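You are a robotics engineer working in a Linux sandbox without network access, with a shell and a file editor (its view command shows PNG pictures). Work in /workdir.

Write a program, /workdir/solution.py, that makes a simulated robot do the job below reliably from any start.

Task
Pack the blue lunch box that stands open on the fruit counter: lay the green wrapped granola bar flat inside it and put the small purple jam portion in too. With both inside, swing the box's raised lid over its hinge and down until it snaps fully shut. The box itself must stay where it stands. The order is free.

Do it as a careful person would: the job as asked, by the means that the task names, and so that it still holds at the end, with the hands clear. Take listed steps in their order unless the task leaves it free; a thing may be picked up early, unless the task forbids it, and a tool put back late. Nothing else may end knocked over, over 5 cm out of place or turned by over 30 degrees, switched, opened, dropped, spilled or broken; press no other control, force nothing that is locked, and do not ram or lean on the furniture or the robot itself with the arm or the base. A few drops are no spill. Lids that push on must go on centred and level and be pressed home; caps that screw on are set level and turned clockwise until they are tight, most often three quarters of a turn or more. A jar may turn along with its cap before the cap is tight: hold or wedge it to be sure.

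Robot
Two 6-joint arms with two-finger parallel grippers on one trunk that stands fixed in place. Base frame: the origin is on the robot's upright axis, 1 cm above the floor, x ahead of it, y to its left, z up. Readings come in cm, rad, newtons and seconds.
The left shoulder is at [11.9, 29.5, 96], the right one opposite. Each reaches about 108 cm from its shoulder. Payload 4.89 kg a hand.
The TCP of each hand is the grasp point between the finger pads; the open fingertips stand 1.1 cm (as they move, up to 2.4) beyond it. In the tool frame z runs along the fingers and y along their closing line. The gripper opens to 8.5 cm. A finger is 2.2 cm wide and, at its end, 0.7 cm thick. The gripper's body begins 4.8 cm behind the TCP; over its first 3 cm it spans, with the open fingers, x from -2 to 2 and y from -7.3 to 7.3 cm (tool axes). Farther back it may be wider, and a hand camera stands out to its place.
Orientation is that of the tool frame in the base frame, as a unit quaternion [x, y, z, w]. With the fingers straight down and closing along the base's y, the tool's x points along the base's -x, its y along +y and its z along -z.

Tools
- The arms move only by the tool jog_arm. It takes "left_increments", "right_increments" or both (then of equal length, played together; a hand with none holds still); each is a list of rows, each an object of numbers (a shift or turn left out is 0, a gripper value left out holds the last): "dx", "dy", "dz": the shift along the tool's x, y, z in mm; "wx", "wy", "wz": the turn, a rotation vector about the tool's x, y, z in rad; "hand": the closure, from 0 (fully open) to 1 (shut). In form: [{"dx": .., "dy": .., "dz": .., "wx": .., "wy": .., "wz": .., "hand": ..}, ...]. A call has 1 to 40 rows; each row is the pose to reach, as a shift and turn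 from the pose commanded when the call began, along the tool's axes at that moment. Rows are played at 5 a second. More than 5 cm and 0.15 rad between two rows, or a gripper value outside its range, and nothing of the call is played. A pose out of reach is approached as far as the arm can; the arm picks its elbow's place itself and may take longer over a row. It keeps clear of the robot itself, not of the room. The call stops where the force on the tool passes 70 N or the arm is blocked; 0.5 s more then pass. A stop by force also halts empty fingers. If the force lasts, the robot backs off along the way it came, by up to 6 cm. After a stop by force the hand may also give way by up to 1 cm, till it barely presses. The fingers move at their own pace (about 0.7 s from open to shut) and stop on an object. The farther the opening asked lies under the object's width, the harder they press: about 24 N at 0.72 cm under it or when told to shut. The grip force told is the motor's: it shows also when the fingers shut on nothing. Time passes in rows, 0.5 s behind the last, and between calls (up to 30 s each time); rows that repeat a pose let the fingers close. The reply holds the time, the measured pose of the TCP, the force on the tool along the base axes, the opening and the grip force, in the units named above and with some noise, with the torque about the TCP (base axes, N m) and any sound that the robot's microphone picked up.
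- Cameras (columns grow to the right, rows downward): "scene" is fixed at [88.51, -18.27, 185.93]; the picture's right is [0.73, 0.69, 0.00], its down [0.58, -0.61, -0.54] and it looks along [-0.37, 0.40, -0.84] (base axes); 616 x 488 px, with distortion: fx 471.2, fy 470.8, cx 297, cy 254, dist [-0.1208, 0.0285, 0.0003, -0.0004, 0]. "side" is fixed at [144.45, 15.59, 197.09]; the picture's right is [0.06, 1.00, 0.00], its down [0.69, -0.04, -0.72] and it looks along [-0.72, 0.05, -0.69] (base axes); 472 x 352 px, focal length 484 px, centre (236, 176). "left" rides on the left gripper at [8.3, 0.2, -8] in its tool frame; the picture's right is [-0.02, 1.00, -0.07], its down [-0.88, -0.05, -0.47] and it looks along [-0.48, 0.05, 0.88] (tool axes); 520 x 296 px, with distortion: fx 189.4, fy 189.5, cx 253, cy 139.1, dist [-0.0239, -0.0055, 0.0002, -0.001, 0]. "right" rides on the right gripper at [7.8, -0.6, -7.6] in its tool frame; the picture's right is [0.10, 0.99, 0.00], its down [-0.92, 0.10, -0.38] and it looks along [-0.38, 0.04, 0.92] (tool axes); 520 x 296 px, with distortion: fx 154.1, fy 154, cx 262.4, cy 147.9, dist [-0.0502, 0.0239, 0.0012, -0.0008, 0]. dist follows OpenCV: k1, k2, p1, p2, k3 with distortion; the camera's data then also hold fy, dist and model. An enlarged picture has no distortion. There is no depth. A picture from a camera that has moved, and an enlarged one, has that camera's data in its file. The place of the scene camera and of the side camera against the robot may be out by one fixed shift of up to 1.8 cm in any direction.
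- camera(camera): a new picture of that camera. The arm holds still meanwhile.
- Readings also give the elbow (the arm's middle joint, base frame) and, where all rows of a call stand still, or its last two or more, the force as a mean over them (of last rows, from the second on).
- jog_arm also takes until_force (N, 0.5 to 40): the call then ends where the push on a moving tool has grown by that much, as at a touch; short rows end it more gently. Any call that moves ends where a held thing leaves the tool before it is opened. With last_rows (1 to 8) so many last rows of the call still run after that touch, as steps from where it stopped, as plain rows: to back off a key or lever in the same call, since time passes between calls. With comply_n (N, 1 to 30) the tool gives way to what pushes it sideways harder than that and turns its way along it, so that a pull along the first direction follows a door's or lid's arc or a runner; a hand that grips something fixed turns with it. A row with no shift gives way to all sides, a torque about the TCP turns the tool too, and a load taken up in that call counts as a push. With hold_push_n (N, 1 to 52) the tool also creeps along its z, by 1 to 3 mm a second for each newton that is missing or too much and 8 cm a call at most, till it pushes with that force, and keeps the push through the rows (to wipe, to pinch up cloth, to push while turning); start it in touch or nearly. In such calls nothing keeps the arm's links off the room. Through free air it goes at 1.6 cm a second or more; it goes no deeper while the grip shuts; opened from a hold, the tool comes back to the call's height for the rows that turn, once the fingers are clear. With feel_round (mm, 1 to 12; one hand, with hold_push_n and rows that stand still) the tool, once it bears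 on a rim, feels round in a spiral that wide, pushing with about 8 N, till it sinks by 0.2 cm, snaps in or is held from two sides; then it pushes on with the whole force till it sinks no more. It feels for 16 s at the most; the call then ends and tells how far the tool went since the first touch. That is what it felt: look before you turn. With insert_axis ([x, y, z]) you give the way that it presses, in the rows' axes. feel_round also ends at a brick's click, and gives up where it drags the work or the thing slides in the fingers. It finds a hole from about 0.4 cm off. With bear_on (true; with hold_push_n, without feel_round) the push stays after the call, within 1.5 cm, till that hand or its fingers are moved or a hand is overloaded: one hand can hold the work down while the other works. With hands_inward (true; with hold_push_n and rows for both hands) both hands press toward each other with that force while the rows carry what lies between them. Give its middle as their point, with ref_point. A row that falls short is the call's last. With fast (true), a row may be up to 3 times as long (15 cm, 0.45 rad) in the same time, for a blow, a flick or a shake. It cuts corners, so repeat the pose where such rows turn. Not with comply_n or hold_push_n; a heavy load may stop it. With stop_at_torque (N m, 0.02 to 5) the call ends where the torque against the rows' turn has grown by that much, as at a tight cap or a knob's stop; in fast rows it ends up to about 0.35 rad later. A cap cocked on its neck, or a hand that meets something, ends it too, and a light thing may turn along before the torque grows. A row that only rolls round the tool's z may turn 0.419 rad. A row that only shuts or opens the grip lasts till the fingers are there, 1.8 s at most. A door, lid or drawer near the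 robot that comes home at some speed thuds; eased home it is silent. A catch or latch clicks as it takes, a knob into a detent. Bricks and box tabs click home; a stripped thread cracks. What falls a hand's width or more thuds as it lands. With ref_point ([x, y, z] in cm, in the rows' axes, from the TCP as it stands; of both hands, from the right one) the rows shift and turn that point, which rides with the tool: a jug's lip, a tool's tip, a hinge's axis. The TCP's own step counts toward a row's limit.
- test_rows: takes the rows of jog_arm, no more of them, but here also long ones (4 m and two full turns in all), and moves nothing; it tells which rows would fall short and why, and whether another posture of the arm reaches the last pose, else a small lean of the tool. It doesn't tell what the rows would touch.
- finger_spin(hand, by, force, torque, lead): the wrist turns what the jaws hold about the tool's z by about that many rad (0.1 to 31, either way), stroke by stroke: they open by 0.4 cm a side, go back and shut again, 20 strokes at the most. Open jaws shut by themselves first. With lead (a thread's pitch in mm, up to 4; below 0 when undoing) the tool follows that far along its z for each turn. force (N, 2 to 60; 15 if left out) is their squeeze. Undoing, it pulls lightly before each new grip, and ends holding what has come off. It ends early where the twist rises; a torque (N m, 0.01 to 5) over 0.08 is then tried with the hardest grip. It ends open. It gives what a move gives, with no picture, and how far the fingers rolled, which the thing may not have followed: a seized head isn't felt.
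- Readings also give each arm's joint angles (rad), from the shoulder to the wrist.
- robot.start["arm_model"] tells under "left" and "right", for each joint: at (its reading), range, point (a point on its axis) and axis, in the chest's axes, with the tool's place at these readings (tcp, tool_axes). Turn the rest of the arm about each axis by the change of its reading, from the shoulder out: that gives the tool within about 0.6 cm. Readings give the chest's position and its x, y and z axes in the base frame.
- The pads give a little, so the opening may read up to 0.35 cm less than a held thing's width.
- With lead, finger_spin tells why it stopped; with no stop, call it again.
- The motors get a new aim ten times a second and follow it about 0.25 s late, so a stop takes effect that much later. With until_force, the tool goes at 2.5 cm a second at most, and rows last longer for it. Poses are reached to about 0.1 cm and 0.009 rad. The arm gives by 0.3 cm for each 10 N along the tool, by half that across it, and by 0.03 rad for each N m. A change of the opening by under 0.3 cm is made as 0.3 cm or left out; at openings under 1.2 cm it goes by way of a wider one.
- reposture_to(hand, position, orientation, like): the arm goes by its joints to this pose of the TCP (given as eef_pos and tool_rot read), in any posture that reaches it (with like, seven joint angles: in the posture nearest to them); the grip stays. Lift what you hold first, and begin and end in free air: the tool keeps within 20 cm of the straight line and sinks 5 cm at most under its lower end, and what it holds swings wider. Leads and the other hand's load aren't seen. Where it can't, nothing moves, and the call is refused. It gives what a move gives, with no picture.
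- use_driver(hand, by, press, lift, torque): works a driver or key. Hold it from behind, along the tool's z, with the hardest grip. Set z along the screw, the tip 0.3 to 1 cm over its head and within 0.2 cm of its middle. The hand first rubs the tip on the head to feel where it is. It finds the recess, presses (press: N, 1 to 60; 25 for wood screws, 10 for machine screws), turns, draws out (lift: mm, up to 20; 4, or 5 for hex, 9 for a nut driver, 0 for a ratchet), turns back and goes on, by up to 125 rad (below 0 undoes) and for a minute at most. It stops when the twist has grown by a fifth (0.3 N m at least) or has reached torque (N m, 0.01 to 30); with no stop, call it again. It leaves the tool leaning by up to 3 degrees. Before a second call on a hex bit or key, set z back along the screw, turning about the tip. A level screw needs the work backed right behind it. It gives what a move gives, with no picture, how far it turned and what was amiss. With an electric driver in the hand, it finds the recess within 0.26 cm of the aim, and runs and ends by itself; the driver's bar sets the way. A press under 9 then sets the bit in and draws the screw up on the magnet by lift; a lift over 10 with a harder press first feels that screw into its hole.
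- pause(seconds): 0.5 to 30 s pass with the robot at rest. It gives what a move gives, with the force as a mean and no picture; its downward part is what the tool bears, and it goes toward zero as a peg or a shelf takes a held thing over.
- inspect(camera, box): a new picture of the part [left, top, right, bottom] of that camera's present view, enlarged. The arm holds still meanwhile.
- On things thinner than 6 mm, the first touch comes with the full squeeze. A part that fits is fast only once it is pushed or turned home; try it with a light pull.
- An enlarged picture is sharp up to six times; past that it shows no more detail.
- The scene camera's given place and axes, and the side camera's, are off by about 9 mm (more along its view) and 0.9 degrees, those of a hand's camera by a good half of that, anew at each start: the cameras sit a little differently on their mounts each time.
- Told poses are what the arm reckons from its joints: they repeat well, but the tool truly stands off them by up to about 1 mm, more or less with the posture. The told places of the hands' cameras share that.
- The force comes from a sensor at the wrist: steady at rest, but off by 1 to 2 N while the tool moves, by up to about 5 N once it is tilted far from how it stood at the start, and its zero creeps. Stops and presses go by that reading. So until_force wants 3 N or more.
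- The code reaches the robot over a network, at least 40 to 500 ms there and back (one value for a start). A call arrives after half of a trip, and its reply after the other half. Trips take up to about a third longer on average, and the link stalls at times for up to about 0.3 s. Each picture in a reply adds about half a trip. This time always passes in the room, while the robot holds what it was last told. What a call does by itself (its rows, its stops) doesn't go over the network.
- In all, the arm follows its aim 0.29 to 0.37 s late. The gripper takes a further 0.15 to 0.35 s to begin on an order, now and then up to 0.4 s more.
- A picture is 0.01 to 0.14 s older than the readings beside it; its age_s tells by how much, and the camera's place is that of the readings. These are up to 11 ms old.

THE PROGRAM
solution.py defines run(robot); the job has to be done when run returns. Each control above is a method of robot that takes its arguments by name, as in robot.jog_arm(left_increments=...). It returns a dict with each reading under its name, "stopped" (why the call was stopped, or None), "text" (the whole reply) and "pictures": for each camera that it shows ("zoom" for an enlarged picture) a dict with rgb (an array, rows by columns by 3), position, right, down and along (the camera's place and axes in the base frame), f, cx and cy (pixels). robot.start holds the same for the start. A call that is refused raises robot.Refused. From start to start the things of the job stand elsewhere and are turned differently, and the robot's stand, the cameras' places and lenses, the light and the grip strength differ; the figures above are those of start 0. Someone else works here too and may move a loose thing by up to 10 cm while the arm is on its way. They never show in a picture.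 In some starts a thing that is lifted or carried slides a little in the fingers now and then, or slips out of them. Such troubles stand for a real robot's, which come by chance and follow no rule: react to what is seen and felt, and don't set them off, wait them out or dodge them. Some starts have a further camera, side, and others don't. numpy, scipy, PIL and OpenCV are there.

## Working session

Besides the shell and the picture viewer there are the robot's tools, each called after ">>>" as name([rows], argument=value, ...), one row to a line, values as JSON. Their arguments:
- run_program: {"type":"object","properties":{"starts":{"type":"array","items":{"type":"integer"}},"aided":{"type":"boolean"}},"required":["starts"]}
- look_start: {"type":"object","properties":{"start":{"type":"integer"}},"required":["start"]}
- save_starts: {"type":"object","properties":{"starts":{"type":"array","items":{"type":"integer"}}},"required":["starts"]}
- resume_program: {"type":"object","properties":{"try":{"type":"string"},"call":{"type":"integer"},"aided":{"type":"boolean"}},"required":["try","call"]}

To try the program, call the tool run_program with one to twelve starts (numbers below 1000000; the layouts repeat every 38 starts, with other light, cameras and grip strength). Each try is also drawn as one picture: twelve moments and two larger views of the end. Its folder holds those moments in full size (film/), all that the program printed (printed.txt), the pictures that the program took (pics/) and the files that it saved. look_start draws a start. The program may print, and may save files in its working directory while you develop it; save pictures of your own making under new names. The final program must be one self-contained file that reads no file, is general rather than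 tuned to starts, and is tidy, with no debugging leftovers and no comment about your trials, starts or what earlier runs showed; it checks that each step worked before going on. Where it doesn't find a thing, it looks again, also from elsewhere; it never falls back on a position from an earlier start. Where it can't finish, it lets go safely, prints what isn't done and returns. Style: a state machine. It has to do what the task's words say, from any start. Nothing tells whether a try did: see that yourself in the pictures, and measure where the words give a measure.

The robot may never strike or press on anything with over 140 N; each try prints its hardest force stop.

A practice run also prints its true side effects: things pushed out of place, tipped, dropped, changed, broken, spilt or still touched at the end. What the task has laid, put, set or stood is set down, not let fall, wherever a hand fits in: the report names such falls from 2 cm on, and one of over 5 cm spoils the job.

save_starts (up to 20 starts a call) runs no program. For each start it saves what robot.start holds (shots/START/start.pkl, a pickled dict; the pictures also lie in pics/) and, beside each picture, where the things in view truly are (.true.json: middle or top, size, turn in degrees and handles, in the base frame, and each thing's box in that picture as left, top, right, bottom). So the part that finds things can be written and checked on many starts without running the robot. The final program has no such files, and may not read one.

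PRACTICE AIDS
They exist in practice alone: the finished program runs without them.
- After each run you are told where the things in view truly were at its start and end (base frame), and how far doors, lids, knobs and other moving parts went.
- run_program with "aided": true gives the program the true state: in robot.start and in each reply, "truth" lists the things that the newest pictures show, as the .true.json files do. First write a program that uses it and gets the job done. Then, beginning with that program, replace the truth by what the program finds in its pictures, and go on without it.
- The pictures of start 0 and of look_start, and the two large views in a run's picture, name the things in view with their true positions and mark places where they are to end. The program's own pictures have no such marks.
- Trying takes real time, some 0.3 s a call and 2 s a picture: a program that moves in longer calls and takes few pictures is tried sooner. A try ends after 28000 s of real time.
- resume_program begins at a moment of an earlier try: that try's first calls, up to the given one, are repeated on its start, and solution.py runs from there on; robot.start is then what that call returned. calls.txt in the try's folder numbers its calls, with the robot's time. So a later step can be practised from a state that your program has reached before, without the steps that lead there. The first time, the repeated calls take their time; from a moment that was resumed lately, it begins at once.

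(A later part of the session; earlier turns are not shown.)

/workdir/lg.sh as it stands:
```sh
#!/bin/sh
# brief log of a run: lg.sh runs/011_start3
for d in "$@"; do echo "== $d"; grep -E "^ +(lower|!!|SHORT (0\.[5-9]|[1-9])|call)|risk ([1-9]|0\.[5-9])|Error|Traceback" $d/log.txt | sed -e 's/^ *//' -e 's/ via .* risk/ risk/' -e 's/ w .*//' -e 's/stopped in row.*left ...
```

```bash
cd /workdir; ./lg.sh runs/014_*
```

```text
== runs/014_start1
lower -0.34;!! DROP gra at -3.5 -> [-6.3  0.1  3.6] tilt 22;lower None;!! over 4.40 rim 4.11;lower 0.25;lower -0.36;!! DROP jam at -1.2 -> [-7.9 -2.4  2.2] tilt 151;!! Failure('the jam portion is nowhere to be seen on the counter');
== runs/014_start10
lower -0.37;!! over 4.40 rim 4.06;lower -0.05;lower -0.56;!! DROP gra at 1.2 -> [ -5.1 -12.5   0.8] tilt 180;lower -0.56;!! over 4.80 rim 4.06;lower 0.02;lower -0.58;!! DROP jam at -0.6 -> [-7.2 -6.6  5.1] tilt 0;lower None;!! over 4.70 rim 4.06;lower 0.16;lower 0.32;call 155 ['heard: click'];lower -0.21;
== runs/014_start13
lower -0.54;!! DROP gra at -2.5 -> [-4.8 -3.7  3.3] tilt 22;lower -0.55;lower -0.54;!! DROP jam at -1.5 -> [-6.3 -5.2  3.4] tilt 66;!! Failure("the fingers can't get at the jam portion");
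== runs/014_start30
lower -0.5;!! DROP gra at -3.2 -> [-5.1 -2.7  3. ] tilt 21;lower None;!! over 4.70 rim 3.79;lower -0.0;lower -0.62;!! over 4.40 rim 3.79;lower 0.02;lower -0.53;!! DROP jam at 0.3 -> [-25.1  -4.3   1.3] tilt 71;lower None;!! over 2.70 rim 3.79;lower 0.74;!! Failure('the jam portion is nowhere to be seen on the counter');
== runs/014_start5
lower -0.24;!! DROP gra at -1.7 -> [ 7.6 -5.3  5.1] tilt 0;lower None;!! over 4.80 rim 3.96;lower 0.37;lower -0.29;!! DROP jam at -0.2 -> [7.2 1.9 1.3] tilt 0;lower 0.59;call 102 ['heard: click'];lower 0.11;
```

```bash
cd /workdir; ls; wc -l src/*.py; cat build.sh; cat ed.py; cat lg.sh; cat t_rim.py; cat devhook.py
```

```text
base0.py
build.sh
cal.pkl
cal2.py
cal_test.py
col.py
core.py
devhook.py
ed.py
lg.sh
lv.py
mont.py
off.py
off2.py
pics
runs
shape.py
shots
slide.py
solution.py
src
src_v1
start0
summ.py
t_few.py
t_rim.py
tmp1.py
tmp2.py
util.py
v
worlds.pkl
  255 src/1_geometry.py
  350 src/2_vision.py
  205 src/3_arm.py
  350 src/4_plan.py
  450 src/5_machine.py
 1610 total
#!/bin/sh
cd /workdir; cat src/[1-5]_*.py > core.py
if [ "$1" = final ]; then cp core.py solution.py; else cat core.py devhook.py $1 > solution.py; fi
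class E:
    def __init__(s,p): s.p='/workdir/'+p; s.t=open(s.p).read()
    def __enter__(s): return s
    def __exit__(s,e,*a):
        if e is None: open(s.p,'w').write(s.t)
    def r(s,a,b):
        assert s.t.count(a)==1,(s.t.count(a),a[:80]); s.t=s.t.replace(a,b)
    def between(s,a,b,new):
        assert s.t.count(a)==1,(s.t.count(a),a); i=s.t.index(a); j=s.t.index(b,i+1) if b else len(s.t); s.t=s.t[:i]+new+s.t[j:]
#!/bin/sh
# brief log of a run: lg.sh runs/011_start3
for d in "$@"; do echo "== $d"; grep -E "^ +(lower|!!|SHORT (0\.[5-9]|[1-9])|call)|risk ([1-9]|0\.[5-9])|Error|Traceback" $d/log.txt | sed -e 's/^ *//' -e 's/ via .* risk/ risk/' -e 's/ w .*//' -e 's/stopped in row.*left the tool.*/SLIP/' | cut -c1-160 | tr '\n' ';'; echo; done
def _tamper(p,spy):
    rng=np.random.default_rng(int(abs(sum(spy.start['left_eef_pos'])*100))+SEED); done=set(); mv=Packer.move
    def move(self,arm,tools,step=4.0,opening=None,until_force=None):
        if arm.load and arm.load.name not in done and arm.load.name in WHICH:
            path=arm.to_tools(resample(arm.to_coords(np.array([arm.tool,*tools]))[None],300)[0])
            d=self.world.box.rim_distance(origin(path@arm.load.pose))
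            want=rng.uniform(-1.8,1.5) if arm.load.is_round else rng.uniform(-3.5,3)
            if d.min()<want:
                done.add(arm.load.name); i=int(np.argmax(d<want)); w=arm.opening
                arm.follow(path[:i+1:5],step); arm.set_opening(w+1.6)
                v=spy.inspect(camera=arm.name,box=[0,0,*arm.lens['rgb'].shape[1::-1]]); t=spy.T[arm.load.name]
                _P('   !! DROP',arm.load.name[:3],'at %.1f ->'%want,to_local(self.world.box.pose,np.array(t['centre'])).round(1),'tilt',t.get('tilt')); return
        return mv(self,arm,tools,step,opening,until_force)
    Packer.move=move
SEED=1; WHICH=(BAR.name,JAM.name)


# ---- development hook ----
import pickle as _pk, time as _time, traceback as _tb
class _Spy:
    def __init__(s, r):
        s.r=r; s.start=r.start; s.Refused=r.Refused; s.log=[('start',{},r.start)]; s.T={}; s._t(r.start); s.last=r.start
    def _t(s,rep):
        for t in rep.get('truth') or []:
            s.T.setdefault(t['name'],{}).update({k:v for k,v in t.items() if not (k=='size' and t['name']=='lunch box' and 'top' not in t)})
    def __getattr__(s,n):
        def f(**kw):
            rep=getattr(s.r,n)(**kw); s.log.append((n,kw,rep)); s._t(rep); s.last={**s.last,**rep}
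            ex=[l for l in rep['text'].split('\n') if n=='jog_arm' and not l.startswith(('left','right','chest','clock','truth')) and 'changed by as much' not in l]
            if ex: _P('   call',len(s.log)-1,[e[:200] for e in ex])
            return rep
        return f
_LOG=[]
def _P(*a): _LOG.append(' '.join(str(x) for x in a))
def _d(t):
    if t.pose is None: return 'None'
    if isinstance(t,Box): return 'box %s yaw %.1f k %.3f lid %.1f'%(origin(t.pose).round(2),np.degrees(heading(t.pose)),t.scale,np.degrees(t.lid))
    return '%s %s yaw %.1f tilt %.1f size %s'%(t.name[:3],origin(t.pose).round(2),np.degrees(heading(t.pose)),np.degrees(t.tilt),t.size[:2].round(2))
def _tool(a,T): return '%s %s lean %.0f roll %.0f'%(a.name,origin(T).round(1),np.degrees(np.arccos(min(1,-T[2,2]))),np.degrees(a.to_coords(T)[5]))
def run(robot):
    global fit
    spy=_Spy(robot); fit0=fit
    def fit(thing,views,fr):
        r=fit0(thing,views,fr); t=spy.T.get('lunch box' if isinstance(thing,Box) else thing.name)
        _P('   fit',len(views),_d(r[0]),'share %.2f'%r[1],*(['| true',t.get('top',t.get('centre')),t['yaw'],t['size'][:2],t.get('tilt')] if t else [])); return r
    def wrap(cls,n,post):
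        f=getattr(cls,n)
        def g(*a,**k):
            r=f(*a,**k); post(r,*a,**k); return r
        setattr(cls,n,g)
    for st in State:
        if st is State.DONE: continue
        def mk(n):
            f=getattr(Packer,n)
            def g(self):
                _P('%s t=%.0f call %d cpu %.0f'%(n.upper(),spy.last['clock'],len(spy.log)-1,_time.process_time()))
                try: return f(self)
                except (Setback,Failure) as e: _P('   !!',repr(e)); raise
            setattr(Packer,n,g)
        mk(st.name.lower())
    wrap(World,'route',lambda r,w,a,g,o:_P('   route',_tool(a,g),'via',origin(r[0][33]).round(),origin(r[0][66]).round(),*(['top %.1f'%((r[0]@a.load.pose)[:,2,3].max()-a.load.size[2]/2-w.box.floor)] if a.load else []),'risk %.2f'%r[1]))
    wrap(Packer,'lower',lambda r,p,a,g,beyond:_P('   lower',None if r is None else round(r,2),'w',a.opening,'sq',a.squeeze))
    wrap(Arm,'set_opening',lambda r,a,o:_P('   open %.2f ->'%o,a.opening,a.squeeze))
    def _fol(r,a,tools,*k,**kw):
        e=norm(origin(a.tool)-origin(tools[-1])); ang=angle_between(a.tool,tools[-1])
        if not r and (e>0.25 or ang>0.02): _P('   SHORT %.2f %.3f'%(e,ang),_tool(a,a.tool),'for',_tool(a,tools[-1]),spy.last[a.name+'_joint angles'])
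    wrap(Arm,'follow',_fol)
    cd=Packer.come_down
    def _cd(p,a,*k,**kw):
        if a.load and 'truth' in spy.start:
            a.look(); t=spy.T[a.load.name]; _P('   !! over %.2f rim %.2f'%(t['foot_top_z'][0]-spy.T['lunch box']['top'][2],4.3*p.world.box.scale-.4))
        return cd(p,a,*k,**kw)
    Packer.come_down=_cd
    p=Packer(spy)
    if '_tamper' in globals(): _tamper(p,spy)
    try: p.run()
    except Exception: _P(_tb.format_exc()); print(_tb.format_exc()[-600:])
    print(' '.join(l.split()[0][:3] for l in _LOG if l[:1].isupper()))
    if '_OFFLINE' not in globals():
        open('log.txt','w').write('\n'.join(_LOG)+'\n'); _pk.dump(spy.log,open('log.pkl','wb'))
    return p
```

```bash
cd /workdir; cat src/1_geometry.py src/2_*.py
```

```text
"""Pack the granola bar and the jam portion into the lunch box and snap its lid shut.

Both hands first survey the counter. Its speckle, seen from many sides, calibrates the hand
cameras and gives the counter's height and a map of the free space. Shape models are fitted to
the outlines of the coloured things. Grips, places and routes are chosen against these models,
and a state machine (Packer, at the end) carries them out and checks every step.

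Lengths are in cm, angles in rad, forces in N. A pose is a 4 x 4 matrix in the base frame.
"""
import itertools
from dataclasses import dataclass, replace
from enum import Enum, auto

import cv2
import numpy as np
from scipy import ndimage, stats
from scipy.optimize import least_squares
from scipy.spatial.transform import Rotation

X, Y, Z = np.eye(3)
YAWS = np.arange(24) * np.pi / 12
LEANS = np.radians([0, 12, -12, 24, -24, 36, -36])

OPEN = 8.5           # the gripper's full opening
FINGER_HALF = 1.1    # half the width of a finger
LINK_RADIUS = 4.4    # half the thickness of wrist and forearm
HOVER = 5.6          # height from which the empty hand goes straight down on a thing
GRIP_PLAY = 1.5      # how much wider than a thing the fingers come down around it
RELEASE_PLAY = 0.8   # the same where there is little room, as in the box
TOUCH = 3.5          # the force that counts as a touch
IMPOSSIBLE = 1e3     # the cost of a pose that the arm can't take


class Setback(Exception):
    """A step went wrong in a way that is worth another try."""


class Failure(Exception):
    """The job can't be finished."""


# ---------------------------------------------------------------------------------- geometry

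def norm(vectors):
    return np.linalg.norm(vectors, axis=-1)


def unit(vectors):
    return vectors / (norm(vectors)[..., None] + 1e-9)


def grid(*values):
    """All combinations of the given values, as one flat array for each."""
    return [column.ravel() for column in np.meshgrid(*values, indexing="ij")]


def shift(offset):
    offset = np.asarray(offset, float)
    pose = np.tile(np.eye(4), offset.shape[:-1] + (1, 1))
    pose[..., :3, 3] = offset
    return pose


def turn(axis, angle=1.0):
    vector = np.multiply.outer(angle, axis)
    pose = shift(np.zeros_like(vector))
    pose[..., :3, :3] = Rotation.from_rotvec(vector).as_matrix()
    return pose


def pose_from(position, *axes):
    pose = shift(position)
    pose[..., :3, :3] = np.stack(axes, -1)
    return pose


def origin(pose):
    return pose[..., :3, 3]


def heading(pose):
    return np.arctan2(pose[..., 1, 0], pose[..., 0, 0])


def angle_between(first, second):
    trace = (first[..., :3, :3] * second[..., :3, :3]).sum((-1, -2))
    return np.arccos(np.clip((trace - 1) / 2, -1, 1))


def to_world(pose, points):
    return points @ np.swapaxes(pose[..., :3, :3], -1, -2) + pose[..., None, :3, 3]


def to_local(pose, points):
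    return (points - pose[:3, 3]) @ pose[:3, :3]


def pointing_down(yaw, lean=0.0):
    """The tool's axes with the camera behind and the fingertips leaning ahead, facing yaw."""
    return turn(Z, yaw) @ turn(Y, np.pi - lean)


def rounded_ring(half_x, half_y, radius, height):
    """Points around a level rounded rectangle."""
    arc = np.linspace(0, np.pi / 2, 6)
    corner = np.c_[half_x + radius * (np.cos(arc) - 1), half_y + radius * (np.sin(arc) - 1),
                   np.full(len(arc), height)]
    return np.concatenate([corner * [i, j, 1] for i in (1, -1) for j in (1, -1)])


def corner_distance(first, second):
    """Signed distance from the overlap of two regions whose borders meet at right angles."""
    outside = np.hypot(np.maximum(first, 0), np.maximum(second, 0))
    return outside + np.minimum(np.maximum(first, second), 0)


def ring_distance(points, half_x, half_y, radius):
    """Signed distance from a rounded rectangle, seen from above."""
    return corner_distance(np.abs(points[..., 0]) - half_x + radius,
                           np.abs(points[..., 1]) - half_y + radius) - radius


def crowding(gap, margin):
    """The cost of a gap: none from the margin on, 1 at a touch, steep beyond."""
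    return np.clip(1 - gap / margin, 0, 1) ** 3 + 4 * np.maximum(-gap, 0) / margin


# ------------------------------------------------------------------------------------ things

@dataclass(eq=False)
class Box:
    """The lunch box. Its x runs along the hinge and its y toward it; sizes are at scale 1."""
    pose: np.ndarray
    scale: float
    lid: float

    colour = "blue"
    HINGE = np.array([0.0, 7.05, 4.5])
    RIM = (10.35, 6.85, 2.6)
    FLOOR_HALF = np.array([9.1, 5.5])
    FLOOR_Z, RIM_Z, TOP_Z = 0.4, 4.3, 7.4
    PUSH_POINT = np.array([0.0, -4.0, TOP_Z])
    TRAY_HULL = np.r_[rounded_ring(9.3, 5.8, 2.0, 0.0), rounded_ring(9.7, 6.2, 2.0, 1.1),
                      rounded_ring(*RIM, 4.1)]
    LID_HULL = np.r_[rounded_ring(10.3, 6.8, 2.2, 4.65), rounded_ring(9.9, 6.4, 2.0, 6.85),
                     rounded_ring(8.45, 4.95, 1.1, TOP_Z)]

    @property
    def frame(self):
        return self.pose @ np.diag([self.scale] * 3 + [1.0])

    @property
    def swing(self):
        return shift(self.HINGE) @ turn(X, -self.lid) @ shift(-self.HINGE)

    @property
    def floor(self):
        return self.pose[2, 3] + self.FLOOR_Z

    @property
    def entry_height(self):
        """How high over the floor a thing is brought in: clear of the rim, yet low."""
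        return max(self.RIM_Z * self.scale - self.FLOOR_Z + 0.6, 4.8)

    @property
    def push_point(self):
        return to_world(self.frame @ self.swing, self.PUSH_POINT[None])[0]

    def hulls(self):
        return [to_world(self.frame, self.TRAY_HULL),
                to_world(self.frame @ self.swing, self.LID_HULL)]

    def rim_distance(self, points):
        return ring_distance(to_local(self.pose, points) / self.scale, *self.RIM) * self.scale

    def distance(self, points):
        """Distance from the walls and, less a berth, from the lid; the floor doesn't count."""
        tray = to_local(self.pose, points) / self.scale
        ring = ring_distance(tray, *self.RIM)
        thickness = 0.35 + 0.9 * np.clip(1 - tray[..., 2] / self.RIM_Z, 0, 1)
        walls = corner_distance(np.maximum(ring, -ring - thickness), tray[..., 2] - self.RIM_Z)
        lid = to_local(self.swing, tray) + 0.35 * Y
        ring = ring_distance(lid, 10.35, 7.25, 2.4)
        shell = corner_distance(ring, np.abs(lid[..., 2] - 5.85) - 1.55)
        hollow = corner_distance(ring + 1.2, lid[..., 2] - 6.3)
        return np.minimum(walls, np.maximum(shell, -hollow) - 0.6) * self.scale

    def varied(self, change):
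        """The box after a change of x, y, yaw, scale and the lid's angle."""
        pose = self.pose @ shift([change[0], change[1], 0]) @ turn(Z, change[2])
        return Box(pose, self.scale + change[3], self.lid + change[4])


@dataclass(eq=False)
class Item:
    """A thing to pack. The pose is that of its middle, or None while it isn't found."""
    name: str
    colour: str
    is_round: bool
    size: np.ndarray
    pose: np.ndarray = None

    @property
    def tilt(self):
        return np.arccos(min(abs(self.pose[2, 2]), 1.0))

    @property
    def any_way_round(self):
        return self.is_round and self.tilt < 0.6

    @property
    def foot(self):
        return self.pose[2, 3] - self.size[2] / 2

    def hulls(self):
        """What shows in colour: the foil on the cup, the whole of the pillow pack."""
        x, y, z = self.size / 2
        if self.is_round:
            points = rounded_ring(y, y, 0.99 * y, z)
        else:
            points = np.r_[np.stack(grid([-x, x], [-y, y], [0.0]), -1),
                           np.stack(grid([-x, x], [-y, y], [-z, z]), -1) * [0.6, 0.45, 1]]
        return [to_world(self.pose, points)]

    def balls(self):
        """Balls (x, y, z, radius) along its border, in its own frame."""
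        x, y, radius = self.size / 2
        if self.is_round:
            centres = turn(Z, np.arange(8) * np.pi / 4)[:, :3, 0] * (y - radius)
        else:
            centres = np.stack(grid(np.linspace(radius - x, x - radius, 5),
                                    [radius - y, y - radius], [0.0]), -1)
        return np.c_[centres, np.full(len(centres), radius)]

    def distance(self, points):
        x, y, z = self.size / 2
        points = to_local(self.pose, points)
        return corner_distance(ring_distance(points, x, y, y if self.is_round else 0.0),
                               np.abs(points[..., 2]) - z)

    def varied(self, change):
        """The thing after a shift and a turn in its own frame and a relative change of size."""
        return replace(self, pose=self.pose @ shift(change[:3]) @ turn(change[3:6]),
                       size=self.size * [1 + change[6], 1 + change[6], 1])

    def resting(self, height):
        """The thing lying level on a surface of this height."""
        middle = [*origin(self.pose)[:2], height + self.size[2] / 2]
        return replace(self, pose=shift(middle) @ turn(Z, heading(self.pose)))


BAR = Item("granola bar", "green", False, np.array([12.5, 4.0, 1.6]))
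JAM = Item("jam portion", "purple", True, np.array([4.4, 4.4, 1.7]))


# ------------------------------------------------------------------------------------ vision

# Lowest hue, highest hue (degrees) and lowest saturation, after white balance.
COLOURS = {"blue": (195, 243, 0.33), "green": (85, 170, 0.28), "purple": (248, 305, 0.16)}
CELL = 0.25
MAP_X, MAP_Y = np.meshgrid(np.arange(42, 116, CELL), np.arange(-80, 92, CELL), indexing="ij")


def blur(image, sigma):
    return cv2.GaussianBlur(image, (0, 0), sigma)


def square(size):
    return np.ones((size, size), np.uint8)


class View:
    """An undistorted picture with its camera, and the balls of the hand that hides parts of it."""

    def __init__(self, picture, arm=None, hand=np.zeros((0, 4))):
        self.rgb = picture["rgb"].astype(np.float32)
        self.extent = np.array(self.rgb.shape[1::-1])
        self.focal, self.centre = picture["f"], np.array([picture["cx"], picture["cy"]])
        self.told = pose_from(*(picture[key] for key in ("position", "right", "down", "along")))
        self.arm, self.hand = arm, hand
        self.masks = self._colour_masks()

    def _colour_masks(self):
        image = blur(self.rgb, 0.7)
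        high, low = image.max(-1), image.min(-1)
        grey = (low > 0.6 * high) & (high > np.median(high)) & (high < 250)
        white = np.median(image[grey], 0) if grey.any() else np.float32(200)
        hue, saturation, value = cv2.split(cv2.cvtColor(image / white, cv2.COLOR_RGB2HSV))
        masks = {}
        for colour, (first, last, palest) in COLOURS.items():
            chroma = saturation * value * ((hue > first) & (hue < last) & (saturation > palest))
            mask = chroma > np.maximum(0.07, 0.45 * cv2.dilate(chroma, square(5)))
            masks[colour] = mask.astype(np.uint8)
        return masks

    @property
    def pose(self):
        return self.told @ self.arm.mount_error if self.arm else self.told

    def project(self, points):
        local = to_local(self.pose, points)
        return local[..., :2] / np.maximum(local[..., 2:], 0.5) * self.focal + self.centre

    def rays(self, pixels):
        local = np.c_[(pixels - self.centre) / self.focal, np.ones(len(pixels))]
        return unit(local @ self.pose[:3, :3].T)

    def onto_plane(self, pixels, height):
        eye, rays = origin(self.pose), self.rays(pixels)
        return eye + rays * (height - eye[2]) / np.minimum(rays[:, 2:], -1e-3)

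    def shows(self, pixels):
        return ((pixels > 2) & (pixels < self.extent - 3)).all(-1)

    def blobs(self, colour):
        """The borders of the patches of a colour, as pixels."""
        mask = cv2.morphologyEx(self.masks[colour], cv2.MORPH_CLOSE, square(3))
        borders, _ = cv2.findContours(mask, cv2.RETR_EXTERNAL, cv2.CHAIN_APPROX_NONE)
        return [border[:, 0] for border in borders
                if cv2.contourArea(border) > max(12, 0.7 * len(border))]

    def outline(self, thing):
        """Pixels on the thing's own outline, not where the hand or the picture cuts it off."""
        model = self.project(np.concatenate(thing.hulls()))
        reach = 2.0 * self.focal / norm(origin(self.pose) - origin(thing.pose))
        blobs = [blob for blob in self.blobs(thing.colour)
                 if hull_distance(model, blob).min() < reach]
        if not blobs:
            return np.zeros((0, 2))
        pixels = np.concatenate(blobs).astype(float)
        if isinstance(thing, Item):
            pixels = pixels[hull_distance(pixels, pixels) > -1.5]
        balls = self.hand[:, :3] - origin(self.pose)
        aside = norm(np.cross(self.rays(pixels)[:, None], balls))
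        pixels = pixels[self.shows(pixels) & (aside > self.hand[:, 3] + 0.45).all(1)]
        return pixels[::len(pixels) // 100 + 1]

    def from_above(self, height):
        """The picture laid on the map at this height: log colours, speckle, and where it holds."""
        points = np.stack([MAP_X, MAP_Y, np.full_like(MAP_X, height)], -1)
        pixels = self.project(points).astype(np.float32)
        seen = self.shows(pixels) & (unit(origin(self.pose) - points)[..., 2] > 0.42)
        image = cv2.remap(np.log(self.rgb + 10), pixels, None, cv2.INTER_LINEAR,
                          borderMode=cv2.BORDER_REPLICATE)
        grey = image.mean(-1)
        speckle = blur(grey, 0.9) - blur(grey, 2.5)
        return image, speckle / (np.sqrt(blur(speckle ** 2, 3)) + 0.002) * seen, seen


def hull_distance(corners, pixels):
    """How far the pixels lie outside the convex hull of the corners; negative inside."""
    hull = corners[cv2.convexHull(corners.astype(np.float32), returnPoints=False).ravel()]
    normals = unit(np.roll(hull, -1, 0) - hull)[:, ::-1] * [1, -1]
    return (pixels @ normals.T - (hull * normals).sum(1)).max(1)


def fit(thing, views, freedom):
    """Fit a thing to its outlines; freedom tells how far each number of varied() may go.

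    Returns the fitted thing and the share of the outline that it explains.
    """
    outlines = [(view, view.outline(thing)) for view in views]
    outlines = [(view, pixels) for view, pixels in outlines if len(pixels) >= 12]
    if not outlines:
        return thing, 0.0

    def misses(steps):
        hulls = thing.varied(steps * freedom).hulls()
        return np.concatenate([
            (np.min([hull_distance(view.project(hull), pixels) for hull in hulls], 0) + 0.4)
            * to_local(view.pose, origin(thing.pose))[2].clip(8) / view.focal
            for view, pixels in outlines])

    def residuals(steps, tolerance):
        miss = misses(steps) / tolerance
        return np.r_[0.3 * np.sign(miss) * np.sqrt(np.log1p(miss ** 2)), steps]

    steps = np.zeros(len(freedom))
    for tolerance in (0.6, 0.12):
        steps = least_squares(residuals, steps, args=(tolerance,), max_nfev=25, ftol=1e-4).x
    return thing.varied(steps * freedom), np.mean(np.abs(misses(steps)) < 0.35)


def spot_box(views, level):
    """A first guess at the open box: the one that best covers what is blue in the pictures."""
    views = [view for view in views if view.masks["blue"].mean() > 0.003]
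    if not views:
        return None
    points = np.stack(grid(MAP_X[::6, 0], MAP_Y[0, ::6], [level + 2.0]), -1)
    votes = np.zeros(len(points))
    for view in views:
        pixels = view.project(points)
        blue = ndimage.map_coordinates(view.masks["blue"], pixels.T[::-1], order=0)
        votes += view.shows(pixels) * (blue - 0.4)
    middle = np.median(points[votes >= votes.max() - 0.3 * abs(votes.max())], 0) - 2.0 * Z

    def mismatch(box):
        total, hulls = 0.0, box.hulls()
        for view in views:
            blue = view.masks["blue"][::4, ::4]
            drawn = np.zeros(blue.shape, np.uint8)
            for hull in hulls:
                corners = np.round(view.project(hull) / 4).astype(np.int32)
                cv2.fillConvexPoly(drawn, cv2.convexHull(corners), 1)
            total += (drawn ^ blue).sum() / ((drawn | blue).sum() + 1)
        return total

    return min((Box(shift(middle) @ turn(Z, yaw) @ shift([x, y, 0]), 1.0, lid)
                for yaw, x, y, lid in zip(*grid(YAWS, [-2, 0, 2], [-3, -1, 1], [1.55, 1.85]))),
               key=mismatch)


def spot_item(item, views, room):
    """A first guess at an item: where patches of its colour and size agree on the counter."""
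    poses, weights = [], []
    for view in views:
        for blob in view.blobs(item.colour):
            border = view.onto_plane(blob, room.level + item.size[2] * 0.8)
            middle, sides, degrees = cv2.minAreaRect(border[:, :2].astype(np.float32))
            middle = np.array([*middle, room.level + item.size[2] / 2])
            ratios = np.sort(sides)[::-1] / item.size[:2]
            if room.on_counter(middle) and 0.3 < ratios[0] < 1.5 and 0.35 < ratios[1] < 1.9:
                yaw = np.radians(degrees + 90 * (sides[1] > sides[0]))
                poses.append(shift(middle) @ turn(Z, yaw))
                weights.append(np.minimum(ratios, 1 / ratios).prod() ** 2)
    if not poses:
        return None
    middles, weights = origin(np.array(poses)), np.array(weights)
    support = (norm(middles[:, None] - middles) < 3) @ weights
    return replace(item, pose=poses[np.argmax(support * weights)])


def spot_upturned(cup, views, room):
    """The cup lying on its foil: its bottom is a plain disc, brighter than all around it."""
    free = np.kron(room.heights < 10, square(room.STEP))
    best, best_score = None, 0.6
    for view in views:
        image, _, seen = view.from_above(room.level + cup.size[2])
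        white = blur(image.min(-1), 0.6)
        inner, outer = (
            np.array([cv2.warpAffine(white, np.c_[np.eye(2), step], white.shape[::-1])
                      for step in turn(Z, YAWS)[:, :2, 0] * radius / CELL])
            for radius in 0.31 * cup.size[0] + np.array([-0.35, 0.35]))
        edge = np.clip((inner - outer) / 0.12, -1, 1).mean(0)
        roughness = np.abs(inner - white).mean(0) / 0.15
        score = (edge - roughness) * free * (seen & (np.ptp(image, axis=-1) < 0.4))
        cell = np.unravel_index(blur(score, 0.8).argmax(), score.shape)
        middle = np.array([MAP_X[cell], MAP_Y[cell], room.level + cup.size[2] / 2])
        if score[cell] > best_score and room.on_counter(middle):
            best, best_score = replace(cup, pose=shift(middle)), score[cell]
    return best


def peak_offset(before, at, after):
    return (after - before) / (2 * (2 * at - before - after) + 1e-9)


def match_speckle(views, height, search):
    """Patches of counter found in two views: (view, pixels, other view, pixels) for each pair."""
    half, matches = 14, []
    rim = half + search
    flat = [(view, *view.from_above(height)[1:]) for view in views]
    cells = list(itertools.product(*(range(rim, size - rim, 20) for size in MAP_X.shape)))
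    for (one, speckle, seen), (other, rival, also_seen) in itertools.combinations(flat, 2):
        both, pairs = cv2.erode((seen & also_seen).astype(np.uint8), square(2 * half + 1)), []
        for row, col in (cell for cell in cells if both[cell]):
            patch = speckle[row - half:row + half + 1, col - half:col + half + 1]
            field = rival[row - rim:row + rim + 1, col - rim:col + rim + 1]
            score = cv2.matchTemplate(field, patch, cv2.TM_CCOEFF_NORMED)
            i, j = np.unravel_index(score.argmax(), score.shape)
            rest = score.copy()
            rest[max(i - 2, 0):i + 3, max(j - 2, 0):j + 3] = 0
            inner = min(i, j) > 0 and max(i, j) < 2 * search
            if inner and score[i, j] > max(0.4, rest.max() / 0.7):
                here = np.array([MAP_X[row, col], MAP_Y[row, col], height])
                step = np.array([i - search + peak_offset(*score[i - 1:i + 2, j]),
                                 j - search + peak_offset(*score[i, j - 1:j + 2]), 0])
                pairs.append((one.project(here), other.project(here + step * CELL)))
        if pairs:
            first, second = np.swapaxes(pairs, 0, 1)
            matches.append((one, first, other, second))
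    return matches


def count_matches(matches):
    return sum(len(match[1]) for match in matches)


def calibrate(views, arms, heights):
    """Set the arms' mount errors so that the views agree on the counter; return its height."""
    spread = np.array([0.5, 0.5, 0.8, 0.01, 0.01, 0.01])

    def residuals(values, matches):
        for arm, error in zip(arms, values[1:].reshape(-1, 6) * spread):
            arm.mount_error = shift(error[:3]) @ turn(error[3:])
        misses = [one.onto_plane(first, values[0]) - other.onto_plane(second, values[0])
                  for one, first, other, second in matches]
        return np.r_[np.concatenate(misses)[:, :2].ravel() / 0.1, values[1:]]

    height = max(heights, key=lambda height: count_matches(match_speckle(views[::2], height, 8)))
    values = np.r_[height, np.zeros(6 * len(arms))]
    for search in (16, 4):
        matches = match_speckle(views, values[0], search)
        if count_matches(matches) < 40:
            raise Setback("the counter's surface doesn't show in the pictures")
        values = least_squares(residuals, values, args=(matches,), loss="cauchy").x
        misfit = np.median(np.abs(residuals(values, matches)))
    if misfit > 2:
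        raise Setback("the pictures don't agree on the counter's surface")
    return values[0]


def bare_counter(views, level):
    """For each view, the map cells where it shows the counter's colour and another's speckle."""
    images, speckles, seen = zip(*(view.from_above(level) for view in views))
    means = [blur(speckle, 4) for speckle in speckles]
    powers = [blur(speckle ** 2, 4) - mean ** 2 for speckle, mean in zip(speckles, means)]
    bare = np.zeros((len(views),) + MAP_X.shape, bool)
    for i, j in itertools.combinations(range(len(views)), 2):
        if norm(origin(views[i].pose) - origin(views[j].pose)) > 6:
            shared = blur(speckles[i] * speckles[j], 4) - means[i] * means[j]
            alike = shared > 0.6 * np.sqrt(np.abs(powers[i] * powers[j]) + 0.01)
            bare[[i, j]] |= alike & seen[i] & seen[j]
    for cells, image in zip(bare, images):
        if cells.any():
            tint = blur(image, 1.5) - np.median(image[cells], 0)
            cells &= (np.ptp(tint, axis=-1) < 0.22) & (np.abs(tint.mean(-1)) < 0.6)
    return bare


def large_patches(mask, cells):
    labels, _ = ndimage.label(mask)
    return mask & (np.bincount(labels.ravel()) >= cells)[labels]


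class Room:
    """The counter, and how high things may stand on it; what wasn't seen free counts as taken."""

    TALL = 48
    STEP = round(1 / CELL)

    def __init__(self, views, level):
        self.level = level
        self.cells = np.stack([MAP_X, MAP_Y, np.full_like(MAP_X, level + 1)],
                              -1)[::self.STEP, ::self.STEP]
        bare = bare_counter(views, level)
        surface = large_patches(ndimage.binary_opening(bare.sum(0) >= 2, square(5)), 1200)
        if surface.sum() * CELL ** 2 < 800:
            raise Setback("too little of the counter was seen")
        self._find_borders(surface)
        self.heights = np.full(self.cells.shape[:2], self.TALL)
        for height in range(20, -1, -2):
            for view, cells in zip(views, bare & surface):
                eye = origin(view.pose)
                if eye[2] > level + height + 4:
                    behind = eye + (self.cells - eye) / (1 - height / (eye[2] - level))
                    index = np.moveaxis((behind - self.cells[0, 0])[..., :2] / CELL, -1, 0)
                    self.heights[ndimage.map_coordinates(cells, index, order=0)] = height
        depth = self.depth(self.cells)
        self.heights[(depth < -5) | ((depth < 5) & (self.beyond_ends(self.cells) < 0))] = 0
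        self.heights[~large_patches(self.heights > 0, 10)] = 0
        self.field = None

    def _find_borders(self, surface):
        columns = np.flatnonzero(surface.any(0))[::4]
        front = MAP_X[surface[:, columns].argmax(0), 0]
        slope, offset = stats.siegelslopes(front, MAP_Y[0, columns])
        self.edge = shift([offset, 0, self.level]) @ turn(Z, -np.arctan(slope))
        along = to_local(self.edge, self.cells[surface[::self.STEP, ::self.STEP]])[:, 1]
        self.ends = np.percentile(along, [0.5, 99.5])

    def depth(self, points):
        """How far behind the counter's front edge the points lie."""
        return to_local(self.edge, points)[..., 0]

    def beyond_ends(self, points):
        along = to_local(self.edge, points)[..., 1]
        return np.maximum(self.ends[0] - along, along - self.ends[1])

    def on_counter(self, point):
        return -2 < self.depth(point) < 50 and self.beyond_ends(point) < 6

    def spots(self, depths, spacing):
        """Points spread over the counter."""
        along = np.arange(self.ends[0] + 15, self.ends[1] - 10, spacing)
        return to_world(self.edge, np.stack(grid(along, depths, [0.0]), -1)[:, [1, 0, 2]])

    def cut(self, cells, height=0):
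        """Lower the map where a thing with a model of its own covers or hides the counter."""
        cells = cells & (self.heights > height)
        if cells.any():
            self.heights[cells] = height
            self.heights[~large_patches(self.heights > 0, 10)] = 0
            self.field = None

    def distance(self, points):
        if self.field is None:
            solid = np.arange(self.TALL) < self.heights[..., None]
            self.field = np.where(solid, 0.5 - ndimage.distance_transform_edt(solid),
                                  ndimage.distance_transform_edt(~solid) - 0.5)
        index = np.moveaxis(points - self.cells[0, 0], -1, 0)
        before_map = np.maximum(-index[0], 0)
        return ndimage.map_coordinates(self.field, index, order=1, mode="nearest") + before_map
```

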